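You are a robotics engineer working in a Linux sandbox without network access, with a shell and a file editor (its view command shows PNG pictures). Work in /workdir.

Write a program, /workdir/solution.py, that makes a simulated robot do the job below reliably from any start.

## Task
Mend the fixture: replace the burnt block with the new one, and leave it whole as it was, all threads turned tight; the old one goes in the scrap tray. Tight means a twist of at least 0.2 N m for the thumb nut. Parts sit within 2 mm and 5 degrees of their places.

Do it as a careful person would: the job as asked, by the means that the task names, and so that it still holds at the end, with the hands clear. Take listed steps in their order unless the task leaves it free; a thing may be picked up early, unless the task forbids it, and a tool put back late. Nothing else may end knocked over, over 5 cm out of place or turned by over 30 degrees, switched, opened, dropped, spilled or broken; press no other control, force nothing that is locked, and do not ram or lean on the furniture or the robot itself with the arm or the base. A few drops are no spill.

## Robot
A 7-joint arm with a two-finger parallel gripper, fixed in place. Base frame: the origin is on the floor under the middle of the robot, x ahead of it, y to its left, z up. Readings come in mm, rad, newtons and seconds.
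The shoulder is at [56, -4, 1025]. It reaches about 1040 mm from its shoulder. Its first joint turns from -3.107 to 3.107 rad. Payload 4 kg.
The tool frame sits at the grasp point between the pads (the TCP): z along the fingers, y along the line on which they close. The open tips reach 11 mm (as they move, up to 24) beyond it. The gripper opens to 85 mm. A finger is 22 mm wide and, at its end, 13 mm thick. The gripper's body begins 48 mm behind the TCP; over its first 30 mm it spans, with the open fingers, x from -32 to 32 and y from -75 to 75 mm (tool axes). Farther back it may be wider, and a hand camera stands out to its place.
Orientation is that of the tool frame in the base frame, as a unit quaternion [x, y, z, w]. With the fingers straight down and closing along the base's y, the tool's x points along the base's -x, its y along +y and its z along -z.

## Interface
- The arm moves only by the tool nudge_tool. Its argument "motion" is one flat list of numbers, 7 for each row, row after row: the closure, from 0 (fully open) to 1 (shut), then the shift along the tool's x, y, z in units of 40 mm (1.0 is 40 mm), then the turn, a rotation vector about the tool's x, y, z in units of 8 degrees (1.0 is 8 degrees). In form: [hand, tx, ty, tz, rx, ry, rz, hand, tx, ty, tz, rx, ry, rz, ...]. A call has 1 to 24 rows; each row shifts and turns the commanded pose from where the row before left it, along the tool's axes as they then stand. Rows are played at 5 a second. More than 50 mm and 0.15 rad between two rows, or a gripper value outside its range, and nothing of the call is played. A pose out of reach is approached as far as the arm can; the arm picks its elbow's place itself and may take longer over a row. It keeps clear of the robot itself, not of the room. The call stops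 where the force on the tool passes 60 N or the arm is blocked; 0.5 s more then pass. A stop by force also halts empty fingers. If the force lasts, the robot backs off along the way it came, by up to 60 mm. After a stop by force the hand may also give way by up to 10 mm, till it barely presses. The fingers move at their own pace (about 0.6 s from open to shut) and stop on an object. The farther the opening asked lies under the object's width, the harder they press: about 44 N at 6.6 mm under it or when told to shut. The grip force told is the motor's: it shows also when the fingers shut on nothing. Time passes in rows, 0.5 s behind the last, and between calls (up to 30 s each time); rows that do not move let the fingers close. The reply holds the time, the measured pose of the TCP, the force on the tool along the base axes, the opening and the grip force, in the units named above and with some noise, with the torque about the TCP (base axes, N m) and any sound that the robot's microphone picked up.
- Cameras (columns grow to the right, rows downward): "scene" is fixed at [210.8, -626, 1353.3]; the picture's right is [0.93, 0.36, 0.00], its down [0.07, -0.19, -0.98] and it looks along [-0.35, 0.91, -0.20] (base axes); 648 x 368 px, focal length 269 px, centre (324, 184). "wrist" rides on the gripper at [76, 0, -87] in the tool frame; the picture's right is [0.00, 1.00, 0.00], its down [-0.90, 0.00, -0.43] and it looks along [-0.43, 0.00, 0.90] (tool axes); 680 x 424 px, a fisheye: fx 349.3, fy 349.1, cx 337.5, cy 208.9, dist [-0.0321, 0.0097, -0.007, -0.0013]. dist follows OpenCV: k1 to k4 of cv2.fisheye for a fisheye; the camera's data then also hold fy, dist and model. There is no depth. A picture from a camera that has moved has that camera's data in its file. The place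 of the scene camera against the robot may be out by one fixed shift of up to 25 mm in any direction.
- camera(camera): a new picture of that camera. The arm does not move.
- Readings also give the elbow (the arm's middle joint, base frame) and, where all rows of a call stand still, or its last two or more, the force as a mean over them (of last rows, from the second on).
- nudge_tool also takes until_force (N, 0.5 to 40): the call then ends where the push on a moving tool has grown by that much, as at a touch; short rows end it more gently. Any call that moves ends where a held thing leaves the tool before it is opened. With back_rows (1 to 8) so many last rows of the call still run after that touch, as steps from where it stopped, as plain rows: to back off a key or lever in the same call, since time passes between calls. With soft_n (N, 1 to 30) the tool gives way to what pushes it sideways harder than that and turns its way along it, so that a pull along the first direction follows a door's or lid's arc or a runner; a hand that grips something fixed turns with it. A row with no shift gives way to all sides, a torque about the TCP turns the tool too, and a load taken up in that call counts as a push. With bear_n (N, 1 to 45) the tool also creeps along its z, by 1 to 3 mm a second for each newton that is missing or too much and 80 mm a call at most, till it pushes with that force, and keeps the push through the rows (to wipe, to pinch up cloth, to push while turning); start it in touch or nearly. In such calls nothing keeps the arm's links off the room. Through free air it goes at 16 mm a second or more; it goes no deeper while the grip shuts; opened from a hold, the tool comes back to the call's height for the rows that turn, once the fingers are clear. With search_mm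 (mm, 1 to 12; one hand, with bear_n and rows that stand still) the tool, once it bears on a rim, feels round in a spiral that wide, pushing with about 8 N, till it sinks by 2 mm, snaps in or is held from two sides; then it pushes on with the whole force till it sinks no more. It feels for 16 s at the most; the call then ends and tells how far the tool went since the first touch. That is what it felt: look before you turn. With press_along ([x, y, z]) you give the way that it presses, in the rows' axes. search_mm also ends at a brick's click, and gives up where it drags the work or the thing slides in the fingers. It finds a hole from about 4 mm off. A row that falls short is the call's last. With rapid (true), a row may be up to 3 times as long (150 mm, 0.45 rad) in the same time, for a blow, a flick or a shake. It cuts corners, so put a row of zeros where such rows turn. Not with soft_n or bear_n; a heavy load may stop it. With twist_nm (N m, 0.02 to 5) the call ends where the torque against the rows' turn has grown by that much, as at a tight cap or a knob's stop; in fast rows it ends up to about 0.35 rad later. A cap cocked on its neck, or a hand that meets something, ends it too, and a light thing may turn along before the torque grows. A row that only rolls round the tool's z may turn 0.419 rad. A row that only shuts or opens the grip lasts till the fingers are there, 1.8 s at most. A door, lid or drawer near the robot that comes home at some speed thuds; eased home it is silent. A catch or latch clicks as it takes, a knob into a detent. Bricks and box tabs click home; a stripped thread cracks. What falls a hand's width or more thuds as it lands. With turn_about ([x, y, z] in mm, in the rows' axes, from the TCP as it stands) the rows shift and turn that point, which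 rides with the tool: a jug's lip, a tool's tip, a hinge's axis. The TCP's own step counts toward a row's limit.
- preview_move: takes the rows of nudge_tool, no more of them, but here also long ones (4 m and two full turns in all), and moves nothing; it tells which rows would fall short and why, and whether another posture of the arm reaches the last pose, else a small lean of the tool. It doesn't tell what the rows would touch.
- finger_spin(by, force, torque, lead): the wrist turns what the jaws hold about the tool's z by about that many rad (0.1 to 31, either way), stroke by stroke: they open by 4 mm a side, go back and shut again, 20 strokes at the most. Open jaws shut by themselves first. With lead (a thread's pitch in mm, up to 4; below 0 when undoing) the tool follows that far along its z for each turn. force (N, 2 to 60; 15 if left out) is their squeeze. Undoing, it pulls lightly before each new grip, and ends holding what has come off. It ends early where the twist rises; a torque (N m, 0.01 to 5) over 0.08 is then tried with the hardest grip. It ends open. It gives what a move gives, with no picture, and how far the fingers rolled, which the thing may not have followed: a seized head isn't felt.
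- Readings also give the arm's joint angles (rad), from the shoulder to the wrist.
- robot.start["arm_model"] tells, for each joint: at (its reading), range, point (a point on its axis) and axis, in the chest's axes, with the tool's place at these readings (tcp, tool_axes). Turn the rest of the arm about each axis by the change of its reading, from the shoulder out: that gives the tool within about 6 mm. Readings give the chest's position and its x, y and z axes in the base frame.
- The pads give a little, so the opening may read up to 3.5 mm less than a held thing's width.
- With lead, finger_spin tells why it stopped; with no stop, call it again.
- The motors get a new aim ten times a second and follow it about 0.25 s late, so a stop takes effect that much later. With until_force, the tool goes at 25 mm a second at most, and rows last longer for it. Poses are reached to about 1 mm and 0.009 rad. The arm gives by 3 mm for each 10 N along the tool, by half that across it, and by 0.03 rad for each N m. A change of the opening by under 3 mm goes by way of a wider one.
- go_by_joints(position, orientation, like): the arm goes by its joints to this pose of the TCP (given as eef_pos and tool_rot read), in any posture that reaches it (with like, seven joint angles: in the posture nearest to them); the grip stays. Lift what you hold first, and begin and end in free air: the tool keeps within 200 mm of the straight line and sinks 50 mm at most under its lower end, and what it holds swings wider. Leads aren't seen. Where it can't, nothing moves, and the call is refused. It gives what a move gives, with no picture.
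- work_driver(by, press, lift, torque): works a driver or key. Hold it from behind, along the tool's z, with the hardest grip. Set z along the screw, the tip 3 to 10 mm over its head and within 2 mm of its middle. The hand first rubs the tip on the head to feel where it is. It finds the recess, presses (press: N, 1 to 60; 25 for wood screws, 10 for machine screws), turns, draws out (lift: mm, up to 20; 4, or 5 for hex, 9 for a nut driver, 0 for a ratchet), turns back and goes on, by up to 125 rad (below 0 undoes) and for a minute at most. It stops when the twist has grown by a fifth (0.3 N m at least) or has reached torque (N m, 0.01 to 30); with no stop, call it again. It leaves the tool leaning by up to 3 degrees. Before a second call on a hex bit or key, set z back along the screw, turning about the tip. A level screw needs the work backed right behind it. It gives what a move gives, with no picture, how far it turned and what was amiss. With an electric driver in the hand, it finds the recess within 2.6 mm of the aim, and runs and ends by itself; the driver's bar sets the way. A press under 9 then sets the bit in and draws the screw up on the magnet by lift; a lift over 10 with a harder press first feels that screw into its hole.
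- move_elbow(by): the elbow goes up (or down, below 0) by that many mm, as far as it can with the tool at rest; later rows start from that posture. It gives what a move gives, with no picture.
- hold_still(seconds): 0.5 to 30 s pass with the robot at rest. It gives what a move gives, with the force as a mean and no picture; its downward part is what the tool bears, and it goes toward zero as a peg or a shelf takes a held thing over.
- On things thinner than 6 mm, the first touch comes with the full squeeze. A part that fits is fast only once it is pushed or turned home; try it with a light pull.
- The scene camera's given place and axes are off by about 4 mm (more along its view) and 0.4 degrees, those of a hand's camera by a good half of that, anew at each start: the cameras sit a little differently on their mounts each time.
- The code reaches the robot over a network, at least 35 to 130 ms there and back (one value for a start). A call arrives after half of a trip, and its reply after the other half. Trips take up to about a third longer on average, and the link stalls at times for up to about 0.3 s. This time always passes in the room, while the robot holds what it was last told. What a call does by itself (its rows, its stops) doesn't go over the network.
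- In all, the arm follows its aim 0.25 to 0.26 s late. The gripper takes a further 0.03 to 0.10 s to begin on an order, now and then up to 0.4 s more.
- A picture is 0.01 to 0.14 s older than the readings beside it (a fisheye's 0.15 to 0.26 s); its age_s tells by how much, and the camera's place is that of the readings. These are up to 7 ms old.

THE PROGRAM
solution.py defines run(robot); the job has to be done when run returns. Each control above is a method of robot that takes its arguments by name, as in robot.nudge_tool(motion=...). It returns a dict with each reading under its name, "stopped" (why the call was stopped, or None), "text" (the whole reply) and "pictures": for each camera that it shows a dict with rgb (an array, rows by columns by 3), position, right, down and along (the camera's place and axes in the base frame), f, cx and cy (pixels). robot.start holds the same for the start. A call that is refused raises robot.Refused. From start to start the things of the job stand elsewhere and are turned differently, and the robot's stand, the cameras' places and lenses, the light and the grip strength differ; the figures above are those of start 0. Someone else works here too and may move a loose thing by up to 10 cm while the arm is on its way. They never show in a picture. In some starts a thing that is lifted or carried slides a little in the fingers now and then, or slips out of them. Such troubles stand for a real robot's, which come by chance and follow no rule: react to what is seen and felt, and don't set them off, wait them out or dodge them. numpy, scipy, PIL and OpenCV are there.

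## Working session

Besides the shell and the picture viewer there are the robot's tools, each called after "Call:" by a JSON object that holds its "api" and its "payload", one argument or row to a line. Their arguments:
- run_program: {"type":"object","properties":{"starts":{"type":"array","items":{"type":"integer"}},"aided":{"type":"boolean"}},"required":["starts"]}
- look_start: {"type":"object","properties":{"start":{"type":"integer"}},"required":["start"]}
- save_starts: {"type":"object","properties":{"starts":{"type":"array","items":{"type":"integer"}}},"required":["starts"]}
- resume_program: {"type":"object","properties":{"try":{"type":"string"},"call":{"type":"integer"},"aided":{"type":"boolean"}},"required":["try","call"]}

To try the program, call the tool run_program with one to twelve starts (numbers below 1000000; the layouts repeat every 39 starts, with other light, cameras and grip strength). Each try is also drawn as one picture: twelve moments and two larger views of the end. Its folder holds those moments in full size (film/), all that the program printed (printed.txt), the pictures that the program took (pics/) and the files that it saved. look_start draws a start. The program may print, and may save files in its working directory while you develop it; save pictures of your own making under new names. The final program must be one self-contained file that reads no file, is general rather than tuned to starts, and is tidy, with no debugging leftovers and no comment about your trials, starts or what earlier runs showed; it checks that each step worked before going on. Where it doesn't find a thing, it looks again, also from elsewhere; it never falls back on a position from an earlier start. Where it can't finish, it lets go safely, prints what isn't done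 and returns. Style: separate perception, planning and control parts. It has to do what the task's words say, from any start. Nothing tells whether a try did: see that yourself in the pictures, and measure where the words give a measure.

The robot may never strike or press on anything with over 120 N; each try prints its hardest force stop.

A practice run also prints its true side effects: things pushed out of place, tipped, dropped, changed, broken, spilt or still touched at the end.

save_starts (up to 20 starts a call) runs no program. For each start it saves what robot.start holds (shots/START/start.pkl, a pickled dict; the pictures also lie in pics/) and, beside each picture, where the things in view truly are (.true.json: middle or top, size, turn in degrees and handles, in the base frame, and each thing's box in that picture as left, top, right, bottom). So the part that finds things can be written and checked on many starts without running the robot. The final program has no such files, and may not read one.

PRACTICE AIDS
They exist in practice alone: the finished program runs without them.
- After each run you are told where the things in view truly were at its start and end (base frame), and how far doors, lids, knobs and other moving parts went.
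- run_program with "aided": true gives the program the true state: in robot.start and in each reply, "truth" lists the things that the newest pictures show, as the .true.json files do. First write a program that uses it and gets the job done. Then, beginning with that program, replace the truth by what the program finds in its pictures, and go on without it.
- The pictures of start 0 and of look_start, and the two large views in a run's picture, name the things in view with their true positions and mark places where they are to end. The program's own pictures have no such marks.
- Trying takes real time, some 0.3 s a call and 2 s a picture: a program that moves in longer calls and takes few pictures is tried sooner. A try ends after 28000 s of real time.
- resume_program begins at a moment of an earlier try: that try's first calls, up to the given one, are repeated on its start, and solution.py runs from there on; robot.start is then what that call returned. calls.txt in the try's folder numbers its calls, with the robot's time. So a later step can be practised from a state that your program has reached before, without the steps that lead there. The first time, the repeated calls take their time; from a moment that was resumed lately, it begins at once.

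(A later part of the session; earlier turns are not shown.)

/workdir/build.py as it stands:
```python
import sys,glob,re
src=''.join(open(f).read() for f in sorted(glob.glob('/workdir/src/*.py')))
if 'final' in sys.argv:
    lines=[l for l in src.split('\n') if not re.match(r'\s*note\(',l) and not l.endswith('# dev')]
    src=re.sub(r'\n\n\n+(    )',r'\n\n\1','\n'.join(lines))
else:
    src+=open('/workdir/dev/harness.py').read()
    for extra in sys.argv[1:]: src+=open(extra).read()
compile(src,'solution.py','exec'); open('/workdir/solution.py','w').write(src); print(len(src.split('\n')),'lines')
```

View /workdir/runs/045_start2136/film.png

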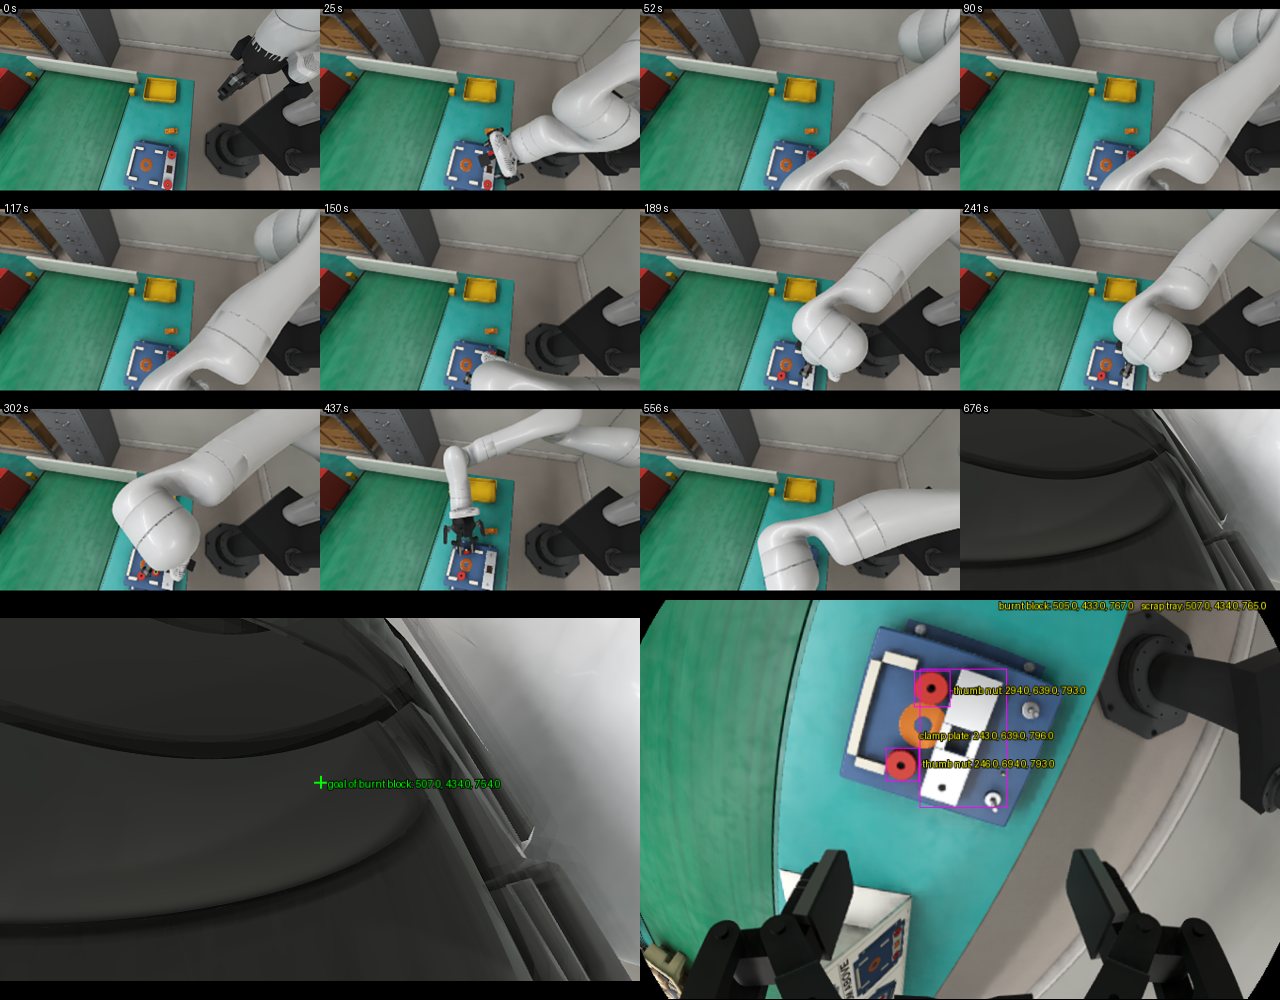

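View /workdir/runs/045_start2132/film.png

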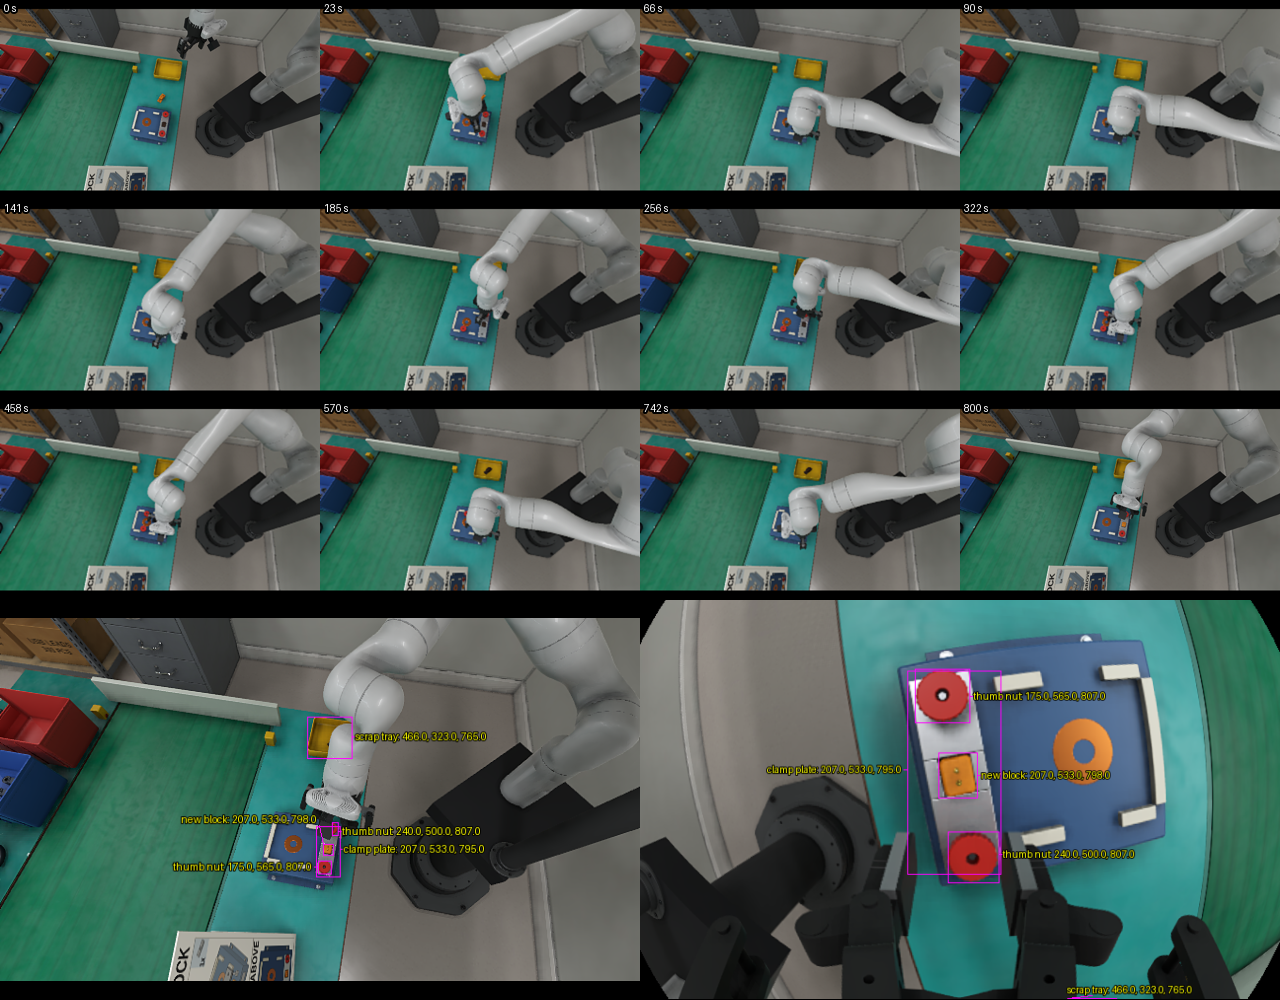

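```bash
cd /workdir && cp -r src dev/src_045 && python3 build.py final && awk 'length>120 {print FILENAME": "FNR": "length}' solution.py; grep -nE "note\(|# dev|open\(|pickle|truth|print\(" solution.py; python3 -m pyflakes solution.py 2>&1 | head; python3 - <<'E'
import ast,re,collections
src=open('solution.py').read()
t=ast.parse(src)
names=[]
for n in ast.walk(t):
    if isinstance(n,(ast.FunctionDef,ast.ClassDef)): names.append(n.name)
for n in t.body:
    if isinstance(n,ast.Assign):
        for x in ast.walk(n.targets[0]):
            if isinstance(x,ast.Name): names.append(x.id)
for n in ast.walk(t):
    if isinstance(n,ast.Attribute) and isinstance(n.ctx,ast.Store): names.append(n.attr)
for n in sorted(set(names)):
    c=len(re.findall(r'\b'+n+r'\b',src))
    if c<2: print('unused',n)
# unused args / locals
for f in ast.walk(t):
    if isinstance(f,ast.FunctionDef):
        loads={x.id for x in ast.walk(f) if isinstance(x,ast.Name) and isinstance(x.ctx,ast.Load)}
        for a in f.args.args:
            if a.arg not in loads and a.arg!='self': print('arg',f.name,a.arg)
        for x in ast.walk(f):
            if isinstance(x,ast.Name) and isinstance(x.ctx,ast.Store) and x.id not in loads and x.id!='_': print('local',f.name,x.id)
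E
grep -n -B1 -A2 -E "^\s*$" solution.py | head -0; python3 - <<'E'
import re
s=open('/workdir/solution.py').read()
print([s[:m.start()].count('\n') for m in re.finditer(r'\n\n\n\n',s)], repr(s[-60:]))
E
```

```text
1713 lines
1710:            print(f"Stopped: {trouble}. Not done: {'; '.join(name for name, _ in steps[index:])}.")
1712:    print("The fixture is mended.")
python3.13: No module named pyflakes
[] '}.")\n            return\n    print("The fixture is mended.")\n'
```

```bash
cd /workdir && md5sum solution.py && cp solution.py dev/solution_final_046.py && python3 - <<'E'
import numpy as np
r=np.random.default_rng()
lay=r.permutation(39)
n=[int(39*r.integers(100,25000)+l) for l in lay]
print(n[:12]);print(n[12:24]);print(n[24:36]);print(n[36:])
E
```

```text
80592107a8c5951f1a041c0d3f459d73  solution.py
[127852, 149104, 477095, 679419, 944485, 886990, 236500, 252127, 547464, 656406, 389211, 832049]
[738444, 762893, 59321, 71559, 950696, 41201, 193855, 666467, 682763, 881506, 927618, 171644]
[777723, 130860, 566657, 949294, 482400, 229872, 596543, 896470, 225330, 782221, 817880, 588959]
[556698, 921220, 89602]
```

Call:
{"api": "run_program", "payload": {
  "starts": [127852,149104,477095,679419,944485,886990,236500,252127,547464,656406,389211,832049],
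  "aided": false
}}

```text
start 127852: the program ran to its end; ended at 894 s after 517 calls; force stops 0; side effects: none; picture: runs/046_start127852/film.png
truly, at the start (base frame, mm): new block middle [370.0, 539.0, 763.0], turned 18.0 degrees; clamp plate middle [243.0, 639.0, 795.0], turned -45.0 degrees; thumb nut middle [210.0, 671.0, 807.0], turned -45.0 degrees; thumb nut middle [275.0, 606.0, 807.0], turned -45.0 degrees; burnt block middle [243.0, 639.0, 798.0], turned -45.0 degrees; scrap tray top [535.0, 481.0, 754.0], turned -35.0 degrees
truly, at the end (base frame, mm): new block middle [242.0, 638.0, 798.0], turned -45.0 degrees; clamp plate middle [242.0, 638.0, 795.0], turned -45.0 degrees; thumb nut middle [210.0, 671.0, 807.0], turned -171.0 degrees; thumb nut middle [275.0, 606.0, 807.0], turned 175.0 degrees; burnt block middle [534.0, 481.0, 767.0], turned -73.0 degrees; scrap tray top [535.0, 481.0, 754.0], turned -35.0 degrees; scrap tray middle [535.0, 481.0, 765.0], turned -35.0 degrees; leaflet middle [61.0, 958.0, 883.0], turned -37.0 degrees
The fixture is mended.

start 149104: the program ran to its end; ended at 869 s after 504 calls; force stops 0; side effects: none; picture: runs/046_start149104/film.png
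truly, at the start (base frame, mm): new block middle [437.0, 519.0, 763.0], turned 58.0 degrees; clamp plate middle [243.0, 568.0, 795.0], turned -45.0 degrees; thumb nut middle [210.0, 600.0, 807.0], turned -45.0 degrees; thumb nut middle [275.0, 535.0, 807.0], turned -45.0 degrees; scrap tray top [497.0, 381.0, 754.0], turned -42.0 degrees
truly, at the end (base frame, mm): new block middle [243.0, 568.0, 798.0], turned 135.0 degrees; clamp plate middle [242.0, 568.0, 795.0], turned -45.0 degrees; thumb nut middle [210.0, 600.0, 807.0], turned -170.0 degrees; thumb nut middle [275.0, 535.0, 807.0], turned 165.0 degrees; burnt block middle [495.0, 383.0, 767.0], turned -76.0 degrees; scrap tray top [497.0, 381.0, 754.0], turned -42.0 degrees; scrap tray middle [497.0, 381.0, 765.0], turned -42.0 degrees
The fixture is mended.

start 477095: the program ran to its end; ended at 821 s after 434 calls; force stops 0; side effects: none; picture: runs/046_start477095/film.png
truly, at the start (base frame, mm): new block middle [478.0, 590.0, 763.0], turned -61.0 degrees; clamp plate middle [278.0, 603.0, 795.0], turned -45.0 degrees; thumb nut middle [245.0, 636.0, 807.0], turned -45.0 degrees; thumb nut middle [310.0, 571.0, 807.0], turned -45.0 degrees; burnt block middle [278.0, 603.0, 798.0], turned -45.0 degrees; scrap tray top [568.0, 430.0, 754.0], turned -27.0 degrees; scrap tray middle [568.0, 430.0, 765.0], turned -27.0 degrees
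truly, at the end (base frame, mm): new block middle [278.0, 603.0, 798.0], turned -45.0 degrees; clamp plate middle [278.0, 603.0, 795.0], turned -45.0 degrees; thumb nut middle [245.0, 636.0, 807.0], turned 34.0 degrees; thumb nut middle [310.0, 571.0, 807.0], turned 164.0 degrees; burnt block middle [567.0, 431.0, 767.0], turned -75.0 degrees; scrap tray top [568.0, 430.0, 754.0], turned -27.0 degrees; scrap tray middle [568.0, 430.0, 765.0], turned -27.0 degrees
The fixture is mended.

start 679419: the program ran to its end; ended at 724 s after 443 calls; force stops 0; side effects: none; picture: runs/046_start679419/film.png
truly, at the start (base frame, mm): new block middle [397.0, 328.0, 763.0], turned 139.0 degrees; clamp plate middle [278.0, 462.0, 795.0], turned -45.0 degrees; thumb nut middle [245.0, 494.0, 807.0], turned -45.0 degrees; thumb nut middle [310.0, 429.0, 807.0], turned -45.0 degrees; burnt block middle [278.0, 462.0, 798.0], turned -45.0 degrees; scrap tray top [557.0, 301.0, 754.0], turned -43.0 degrees; scrap tray middle [557.0, 301.0, 765.0], turned -43.0 degrees
truly, at the end (base frame, mm): new block middle [278.0, 462.0, 798.0], turned 135.0 degrees; clamp plate middle [277.0, 462.0, 795.0], turned -45.0 degrees; thumb nut middle [245.0, 494.0, 807.0], turned 38.0 degrees; thumb nut middle [310.0, 429.0, 807.0], turned -171.0 degrees; burnt block middle [557.0, 302.0, 767.0], turned -78.0 degrees; scrap tray top [557.0, 301.0, 754.0], turned -43.0 degrees; scrap tray middle [557.0, 301.0, 765.0], turned -43.0 degrees
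The fixture is mended.

start 944485: the program ran to its end; ended at 802 s after 461 calls; force stops 0; side effects: none; picture: runs/046_start944485/film.png
truly, at the start (base frame, mm): new block middle [345.0, 552.0, 763.0], turned -151.0 degrees; clamp plate middle [207.0, 603.0, 795.0], turned -45.0 degrees; thumb nut middle [175.0, 636.0, 807.0], turned -45.0 degrees; thumb nut middle [240.0, 571.0, 807.0], turned -45.0 degrees; burnt block middle [207.0, 603.0, 798.0], turned -45.0 degrees; scrap tray top [479.0, 450.0, 754.0], turned -29.0 degrees
truly, at the end (base frame, mm): new block middle [207.0, 603.0, 798.0], turned 135.0 degrees; clamp plate middle [207.0, 603.0, 795.0], turned -45.0 degrees; thumb nut middle [175.0, 636.0, 807.0], turned -161.0 degrees; thumb nut middle [240.0, 571.0, 807.0], turned 170.0 degrees; burnt block middle [479.0, 454.0, 767.0], turned -74.0 degrees; scrap tray top [479.0, 450.0, 754.0], turned -29.0 degrees; scrap tray middle [479.0, 450.0, 765.0], turned -29.0 degrees
The fixture is mended.

start 886990: the program ran to its end; ended at 815 s after 442 calls; force stops 0; side effects: none; picture: runs/046_start886990/film.png
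truly, at the start (base frame, mm): new block middle [423.0, 532.0, 763.0], turned -146.0 degrees; clamp plate middle [207.0, 603.0, 795.0], turned -45.0 degrees; thumb nut middle [175.0, 636.0, 807.0], turned -45.0 degrees; thumb nut middle [240.0, 571.0, 807.0], turned -45.0 degrees; burnt block middle [207.0, 603.0, 798.0], turned -45.0 degrees; scrap tray top [491.0, 432.0, 754.0], turned -67.0 degrees
truly, at the end (base frame, mm): new block middle [207.0, 603.0, 798.0], turned -45.0 degrees; clamp plate middle [207.0, 603.0, 795.0], turned -45.0 degrees; thumb nut middle [175.0, 636.0, 807.0], turned -163.0 degrees; thumb nut middle [240.0, 571.0, 807.0], turned 171.0 degrees; burnt block middle [491.0, 434.0, 767.0], turned -76.0 degrees; scrap tray top [491.0, 432.0, 754.0], turned -67.0 degrees; scrap tray middle [491.0, 432.0, 765.0], turned -67.0 degrees
The fixture is mended.

start 236500: the program ran to its end; ended at 777 s after 457 calls; force stops 0; side effects: none; picture: runs/046_start236500/film.png
truly, at the start (base frame, mm): new block middle [383.0, 442.0, 763.0], turned -27.0 degrees; clamp plate middle [278.0, 532.0, 795.0], turned -45.0 degrees; thumb nut middle [245.0, 565.0, 807.0], turned -45.0 degrees; thumb nut middle [310.0, 500.0, 807.0], turned -45.0 degrees; burnt block middle [278.0, 532.0, 798.0], turned -45.0 degrees; scrap tray top [531.0, 333.0, 754.0], turned -29.0 degrees
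truly, at the end (base frame, mm): new block middle [278.0, 532.0, 798.0], turned -45.0 degrees; clamp plate middle [278.0, 532.0, 795.0], turned -45.0 degrees; thumb nut middle [245.0, 565.0, 807.0], turned 33.0 degrees; thumb nut middle [310.0, 500.0, 807.0], turned 174.0 degrees; burnt block middle [533.0, 332.0, 767.0], turned -77.0 degrees; scrap tray top [531.0, 333.0, 754.0], turned -29.0 degrees; scrap tray middle [531.0, 333.0, 765.0], turned -29.0 degrees
The fixture is mended.

start 252127: the program ran to its end; ended at 821 s after 469 calls; force stops 0; side effects: none; picture: runs/046_start252127/film.png
truly, at the start (base frame, mm): new block middle [315.0, 522.0, 763.0], turned -52.0 degrees; clamp plate middle [243.0, 639.0, 795.0], turned -45.0 degrees; thumb nut middle [210.0, 671.0, 807.0], turned -45.0 degrees; thumb nut middle [275.0, 606.0, 807.0], turned -45.0 degrees; burnt block middle [243.0, 639.0, 798.0], turned -45.0 degrees; scrap tray top [492.0, 552.0, 754.0], turned -47.0 degrees
truly, at the end (base frame, mm): new block middle [242.0, 639.0, 798.0], turned -45.0 degrees; clamp plate middle [242.0, 638.0, 795.0], turned -45.0 degrees; thumb nut middle [210.0, 671.0, 807.0], turned -172.0 degrees; thumb nut middle [275.0, 606.0, 807.0], turned 168.0 degrees; burnt block middle [492.0, 552.0, 767.0], turned -67.0 degrees; scrap tray top [492.0, 552.0, 754.0], turned -47.0 degrees; scrap tray middle [492.0, 552.0, 765.0], turned -47.0 degrees
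The fixture is mended.

start 547464: the program ran to its end; ended at 771 s after 458 calls; force stops 0; side effects: none; picture: runs/046_start547464/film.png
truly, at the start (base frame, mm): new block middle [356.0, 401.0, 763.0], turned -137.0 degrees; clamp plate middle [207.0, 532.0, 795.0], turned -45.0 degrees; thumb nut middle [175.0, 565.0, 807.0], turned -45.0 degrees; thumb nut middle [240.0, 500.0, 807.0], turned -45.0 degrees; burnt block middle [207.0, 532.0, 798.0], turned -45.0 degrees; scrap tray top [481.0, 338.0, 754.0], turned -57.0 degrees
truly, at the end (base frame, mm): new block middle [207.0, 532.0, 798.0], turned -45.0 degrees; clamp plate middle [207.0, 532.0, 795.0], turned -45.0 degrees; thumb nut middle [175.0, 565.0, 807.0], turned 38.0 degrees; thumb nut middle [240.0, 500.0, 807.0], turned 164.0 degrees; burnt block middle [482.0, 340.0, 767.0], turned -81.0 degrees; scrap tray top [481.0, 338.0, 754.0], turned -57.0 degrees; scrap tray middle [481.0, 338.0, 765.0], turned -57.0 degrees
The fixture is mended.

start 656406: the program ran to its end; ended at 804 s after 460 calls; force stops 0; side effects: none; picture: runs/046_start656406/film.png
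truly, at the start (base frame, mm): new block middle [248.0, 480.0, 763.0], turned 94.0 degrees; clamp plate middle [136.0, 603.0, 795.0], turned -45.0 degrees; thumb nut middle [104.0, 636.0, 807.0], turned -45.0 degrees; thumb nut middle [169.0, 571.0, 807.0], turned -45.0 degrees; burnt block middle [136.0, 603.0, 798.0], turned -45.0 degrees; scrap tray top [354.0, 545.0, 754.0], turned -48.0 degrees
truly, at the end (base frame, mm): new block middle [137.0, 603.0, 798.0], turned 135.0 degrees; clamp plate middle [136.0, 603.0, 795.0], turned -45.0 degrees; thumb nut middle [104.0, 636.0, 807.0], turned -177.0 degrees; thumb nut middle [169.0, 571.0, 807.0], turned 173.0 degrees; burnt block middle [353.0, 545.0, 767.0], turned -66.0 degrees; scrap tray top [354.0, 545.0, 754.0], turned -48.0 degrees; scrap tray middle [354.0, 545.0, 765.0], turned -48.0 degrees
The fixture is mended.

start 389211: the program ran to its end; ended at 819 s after 464 calls; force stops 0; side effects: none; picture: runs/046_start389211/film.png
truly, at the start (base frame, mm): new block middle [318.0, 508.0, 763.0], turned -122.0 degrees; clamp plate middle [207.0, 603.0, 795.0], turned -45.0 degrees; thumb nut middle [175.0, 636.0, 807.0], turned -45.0 degrees; thumb nut middle [240.0, 571.0, 807.0], turned -45.0 degrees; burnt block middle [207.0, 603.0, 798.0], turned -45.0 degrees; scrap tray top [507.0, 434.0, 754.0], turned -41.0 degrees; scrap tray middle [507.0, 434.0, 765.0], turned -41.0 degrees
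truly, at the end (base frame, mm): new block middle [207.0, 603.0, 798.0], turned -45.0 degrees; clamp plate middle [207.0, 603.0, 795.0], turned -45.0 degrees; thumb nut middle [175.0, 636.0, 807.0], turned -170.0 degrees; thumb nut middle [240.0, 571.0, 807.0], turned 170.0 degrees; burnt block middle [508.0, 434.0, 767.0], turned -77.0 degrees; scrap tray top [507.0, 434.0, 754.0], turned -41.0 degrees; scrap tray middle [507.0, 434.0, 765.0], turned -41.0 degrees
The fixture is mended.

start 832049: the program ran to its end; ended at 872 s after 542 calls; force stops 0; side effects: none; picture: runs/046_start832049/film.png
truly, at the start (base frame, mm): new block middle [399.0, 444.0, 763.0], turned -84.0 degrees; clamp plate middle [278.0, 532.0, 795.0], turned -45.0 degrees; thumb nut middle [245.0, 565.0, 807.0], turned -45.0 degrees; thumb nut middle [310.0, 500.0, 807.0], turned -45.0 degrees; burnt block middle [278.0, 532.0, 798.0], turned -45.0 degrees; scrap tray top [538.0, 413.0, 754.0], turned -38.0 degrees
truly, at the end (base frame, mm): new block middle [278.0, 533.0, 798.0], turned -45.0 degrees; clamp plate middle [278.0, 532.0, 795.0], turned -45.0 degrees; thumb nut middle [245.0, 565.0, 807.0], turned 33.0 degrees; thumb nut middle [310.0, 500.0, 807.0], turned 177.0 degrees; burnt block middle [538.0, 416.0, 767.0], turned -71.0 degrees; scrap tray top [538.0, 413.0, 754.0], turned -38.0 degrees; scrap tray middle [538.0, 413.0, 765.0], turned -38.0 degrees
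The fixture is mended.
```

```bash
cd /workdir && ls runs/046_start832049 runs/046_start832049/pics | head -30; head -5 runs/046_start832049/calls.txt | cut -c1-400; tail -45 runs/046_start832049/calls.txt | cut -c1-260
```

```text
runs/046_start832049:
calls.txt
film
film.png
pics
printed.txt
solution.py

runs/046_start832049/pics:
000_scene.json
000_scene.png
000_wrist.json
000_wrist.png
002_wrist.json
002_wrist.png
006_wrist.json
006_wrist.png
011_wrist.json
011_wrist.png
014_wrist.json
014_wrist.png
018_wrist.json
018_wrist.png
021_wrist.json
021_wrist.png
026_wrist.json
026_wrist.png
031_wrist.json
031_wrist.png
035_wrist.json
1 1.1 s hold_still
2 1.1 s camera
3 5.4 s go_by_joints
4 6.5 s hold_still
5 6.5 s camera
498 807.5 s nudge_tool
499 808.4 s nudge_tool
500 809.4 s nudge_tool
501 810.4 s nudge_tool
502 815.1 s nudge_tool
503 816.7 s nudge_tool
504 817.6 s nudge_tool
505 818.6 s nudge_tool
506 819.5 s nudge_tool
507 820.5 s nudge_tool
508 821.4 s nudge_tool
509 822.4 s nudge_tool
510 823.1 s nudge_tool
511 824.3 s nudge_tool
512 825.3 s nudge_tool
513 826.8 s nudge_tool
514 827.8 s nudge_tool
515 828.7 s nudge_tool
516 829.9 s nudge_tool
517 837.5 s nudge_tool
518 840.1 s nudge_tool
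519 841.0 s nudge_tool
520 842.0 s nudge_tool
521 842.9 s nudge_tool
522 843.9 s nudge_tool
523 844.9 s nudge_tool
524 850.8 s nudge_tool
525 852.4 s nudge_tool
526 854.1 s nudge_tool
527 855.1 s nudge_tool
528 856.0 s nudge_tool
529 856.9 s nudge_tool
530 857.9 s nudge_tool
531 858.6 s nudge_tool
532 860.6 s nudge_tool
533 861.7 s hold_still
534 862.7 s hold_still
535 862.8 s camera
536 866.0 s nudge_tool
537 867.1 s hold_still
538 868.1 s hold_still
539 868.2 s camera
540 870.9 s nudge_tool
541 871.9 s hold_still
542 872.0 s camera
```

View /workdir/runs/046_start832049/film.png

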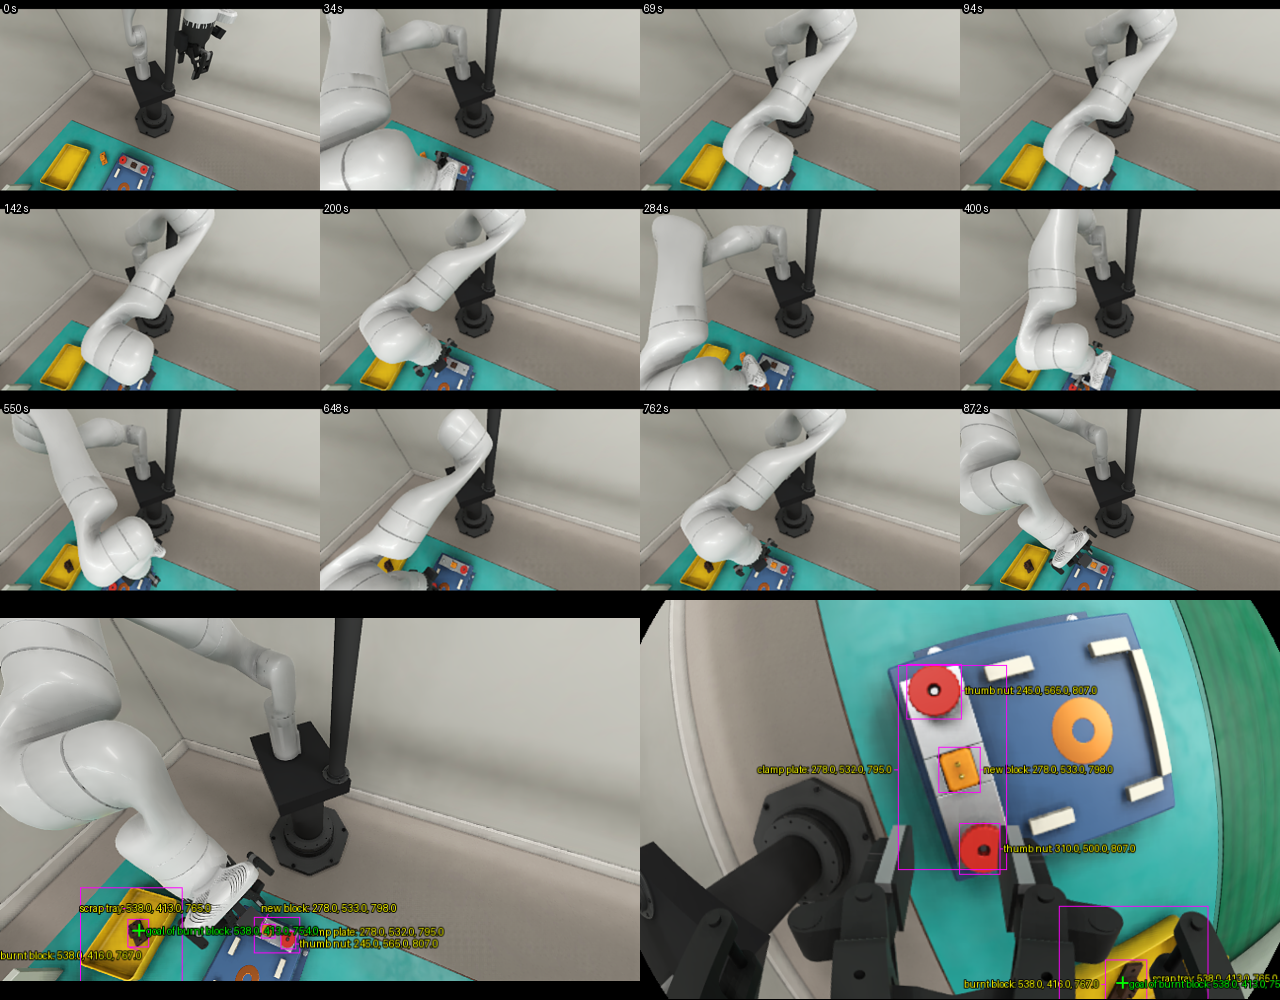

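```bash
cd /workdir && cat runs/046_start832049/pics/011_wrist.json | head -c 900; echo; grep -hv -E "s (nudge_tool|hold_still|camera|go_by_joints)$" runs/046_*/calls.txt | head; for d in runs/046_*; do echo $d $(ls $d/pics/*_wrist.png | wc -l) $(cat $d/printed.txt); done; cat dev/use.py
```

```text
{"position": [308.0, 397.4, 1213.9], "right": [0.8481, -0.5298, 0.0011], "down": [-0.5267, -0.8431, -0.1085], "along": [0.0584, 0.0915, -0.9941], "f": 349.3, "cx": 337.5, "cy": 208.9, "fy": 349.1, "dist": [-0.0321, 0.0097, -0.007, -0.0013], "model": "fisheye", "age_s": 0.199}
runs/046_start127852 62 The fixture is mended.
runs/046_start149104 52 The fixture is mended.
runs/046_start236500 50 The fixture is mended.
runs/046_start252127 50 The fixture is mended.
runs/046_start389211 51 The fixture is mended.
runs/046_start477095 50 The fixture is mended.
runs/046_start547464 50 The fixture is mended.
runs/046_start656406 51 The fixture is mended.
runs/046_start679419 51 The fixture is mended.
runs/046_start832049 61 The fixture is mended.
runs/046_start886990 51 The fixture is mended.
runs/046_start944485 51 The fixture is mended.
import glob,pickle,sys,re,json
for _f in sorted(glob.glob('/workdir/src/*.py')): exec(open(_f).read())
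np.set_printoptions(suppress=True,linewidth=170,precision=2)
def note(*a): print(*a)
def oldview(f,err=np.eye(4)):
    L=pickle.load(open(f,'rb')); l=L['last']
    v=View(L['pictures']['wrist'],pose(l['eef_pos'],Rotation.from_quat(l['tool_rot']).as_matrix()),l['finger_gap'],err,np.ones(3,np.float32)); v.truth=L.get('truth'); return v
def overlay(v,things,s=3,margin=15,size=None):
    im=cv2.resize(v.rgb[...,::-1].astype(np.uint8),None,fx=s,fy=s,interpolation=cv2.INTER_CUBIC); allp=[]
    for sh,pl in things:
        P=apply(pl,sh.points); ok=edges_in_sight(v,sh,pl,things); uv=v.project(P); allp.append(uv)
        for p in uv[ok]: cv2.circle(im,tuple(np.round((p+0.5)*s-0.5).astype(int).tolist()),1,(0,255,0),-1)
    if margin is None: return im
    a=np.vstack(allp); lo=np.maximum(a.min(0)-margin,0); hi=np.minimum(a.max(0)+margin,[680,424])
    c=im[int(lo[1]*s):int(hi[1]*s),int(lo[0]*s):int(hi[0]*s)]
    return c if c.size else im[:10,:10]
def sheet(ims,cols,out='/tmp/a.png'):
    h=max(i.shape[0] for i in ims); w=max(i.shape[1] for i in ims)
    o=np.zeros(((len(ims)+cols-1)//cols*h,cols*w,3),np.uint8)
    for i,im in enumerate(ims): o[i//cols*h:i//cols*h+im.shape[0], i%cols*w:i%cols*w+im.shape[1]]=im
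    cv2.imwrite(out,o)
def exactF(c):
    U=np.array([1,-1,0])/2**.5; V=np.array([1,1,0])/2**.5; c=np.array(c,float)
    p=(round((c@U+130)/50)*50-130)*U+(round((c@V-523)/50)*50+523)*V
    return level(p[0],p[1],785,-45*DEG)
def readlog(run):
    out=[]; f=open(f'/workdir/runs/{run}/log.pkl','rb')
    while True:
        try: out.append(pickle.load(f))
        except Exception: return out
def pic_of(r):
    p=dict(r['pictures']['wrist']); p['rgb']=cv2.imdecode(p['rgb'],1); return p
def calib_of(run):
    l=[x for x in open(f'/workdir/runs/{run}/notes.txt') if 'calibrated' in x][-1]
    a=[float(x) for x in re.findall(r'-?\d+\.\d*',l.split('calibrated')[1])]
    return level(*a[1:4],a[4]*DEG),pose(a[5:8],np.array(a[8:11])*DEG)
def views_of(run):
    L=readlog(run); F,E=calib_of(run); out={}
    for i,(n,k,r) in enumerate(L):
        if n=='camera':
            l=next(x[2] for x in L[i::-1] if 'eef_pos' in x[2])
            out[i]=View(pic_of(r),pose(l['eef_pos'],Rotation.from_quat(l['tool_rot']).as_matrix()),l['finger_gap'],E,white_balance(pic_of(L[0][2])['rgb'])); out[i].gap=l['finger_gap']
    return F,out
from scipy.optimize import least_squares
def dimfit(make,m0,items,reaches=(3,2,2),free=None):
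    """items: (view, pose, doubt6, others). make(m)->Shape with fixed sample count"""
    m=np.array(m0,float); X=[np.zeros(6) for _ in items]
    for reach in reaches:
        sh=make(m); obs=[]
        for (v,pl,db,oth),x in zip(items,X):
            p=nudged(pl,x); seen=edges_in_sight(v,sh,p,oth); ic=inverse(v.camera)@p
            px,n=edge_normals(v,ic,sh.points[seen],sh.tangents[seen]); off,c=nearest_edges(v,px,n,reach); ok=c>10
            obs.append((np.nonzero(seen)[0][ok],(px+off[:,None]*n)[ok],n[ok]))
        for _ in range(3):
            P=make(m).points; Pd=[make(m+1e-3*e).points for e in np.eye(len(m))]; N=len(m)+6*len(items); A=np.zeros((N,N)); b=np.zeros(N); R=[]
            for k,((v,pl,db,oth),(idx,q,n)) in enumerate(zip(items,obs)):
                f=lambda P,x:((v.project(apply(nudged(pl,x),P[idx]))-q)*n).sum(1)
                r=f(P,X[k]); J=np.array([(f(p,X[k])-r)/1e-3 for p in Pd]+[(f(P,X[k]+1e-5*e)-r)/1e-5 for e in np.eye(6)]).T
                w=1/(1+(r/(0.25*reach))**2); ii=np.r_[np.arange(len(m)),len(m)+6*k+np.arange(6)]
                A[np.ix_(ii,ii)]+=J.T@(J*w[:,None]); b[ii]+=J.T@(w*r); R.append((idx,r))
            pr=np.r_[np.full(len(m),1/4.),np.concatenate([1/np.array(i[2],float)**2 for i in items])]
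            d=-np.linalg.solve(A+np.diag(pr),b+pr*np.r_[m-m0,np.concatenate(X)]); m+=d[:len(m)]; X=[x+e for x,e in zip(X,d[len(m):].reshape(-1,6))]
    return m,X,R
def crop(v,p,r=70,s=4):
    uv=v.project(np.array([p]))[0]; x,y=np.clip(uv.astype(int),-100,780)
    im=v.rgb[...,::-1].astype(np.uint8); im=cv2.copyMakeBorder(im,500,500,500,500,cv2.BORDER_CONSTANT)
    return cv2.resize(im[y+500-r:y+500+r,x+500-r:x+500+r],None,fx=s,fy=s,interpolation=cv2.INTER_CUBIC)

def view_at(L,i,E):
    l=next(x[2] for x in L[i::-1] if 'eef_pos' in x[2])
    v=View(pic_of(L[i][2]),pose(l['eef_pos'],Rotation.from_quat(l['tool_rot']).as_matrix()),l['finger_gap'],E,white_balance(pic_of(L[0][2])['rgb'])); v.gap=l['finger_gap']; return v
```

```bash
cd /workdir && cat > dev/contact.py <<'E'
import sys,glob,cv2,numpy as np
def make(run,out,first=9,cols=7,w=270):
    fs=sorted(glob.glob(f'/workdir/runs/{run}/pics/*_wrist.png'))[first:]
    ims=[]
    for f in fs:
        im=cv2.imread(f)[:,60:620]; im=cv2.resize(im,(w,int(w*424/560)),interpolation=cv2.INTER_AREA)
        cv2.putText(im,f.split('/')[-1][:3],(4,18),0,0.6,(0,0,0),4); cv2.putText(im,f.split('/')[-1][:3],(4,18),0,0.6,(255,255,255),1); ims.append(im)
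    h=ims[0].shape[0]; o=np.zeros(((len(ims)+cols-1)//cols*h,cols*w,3),np.uint8)
    for i,im in enumerate(ims): o[i//cols*h:i//cols*h+h,i%cols*w:i%cols*w+w]=im
    cv2.imwrite(out,o)
for r in sys.argv[1:]: make(r,f'/tmp/{r}.png')
E
python3 dev/contact.py 046_start127852 046_start832049 046_start149104
```

```text
(no output)
```

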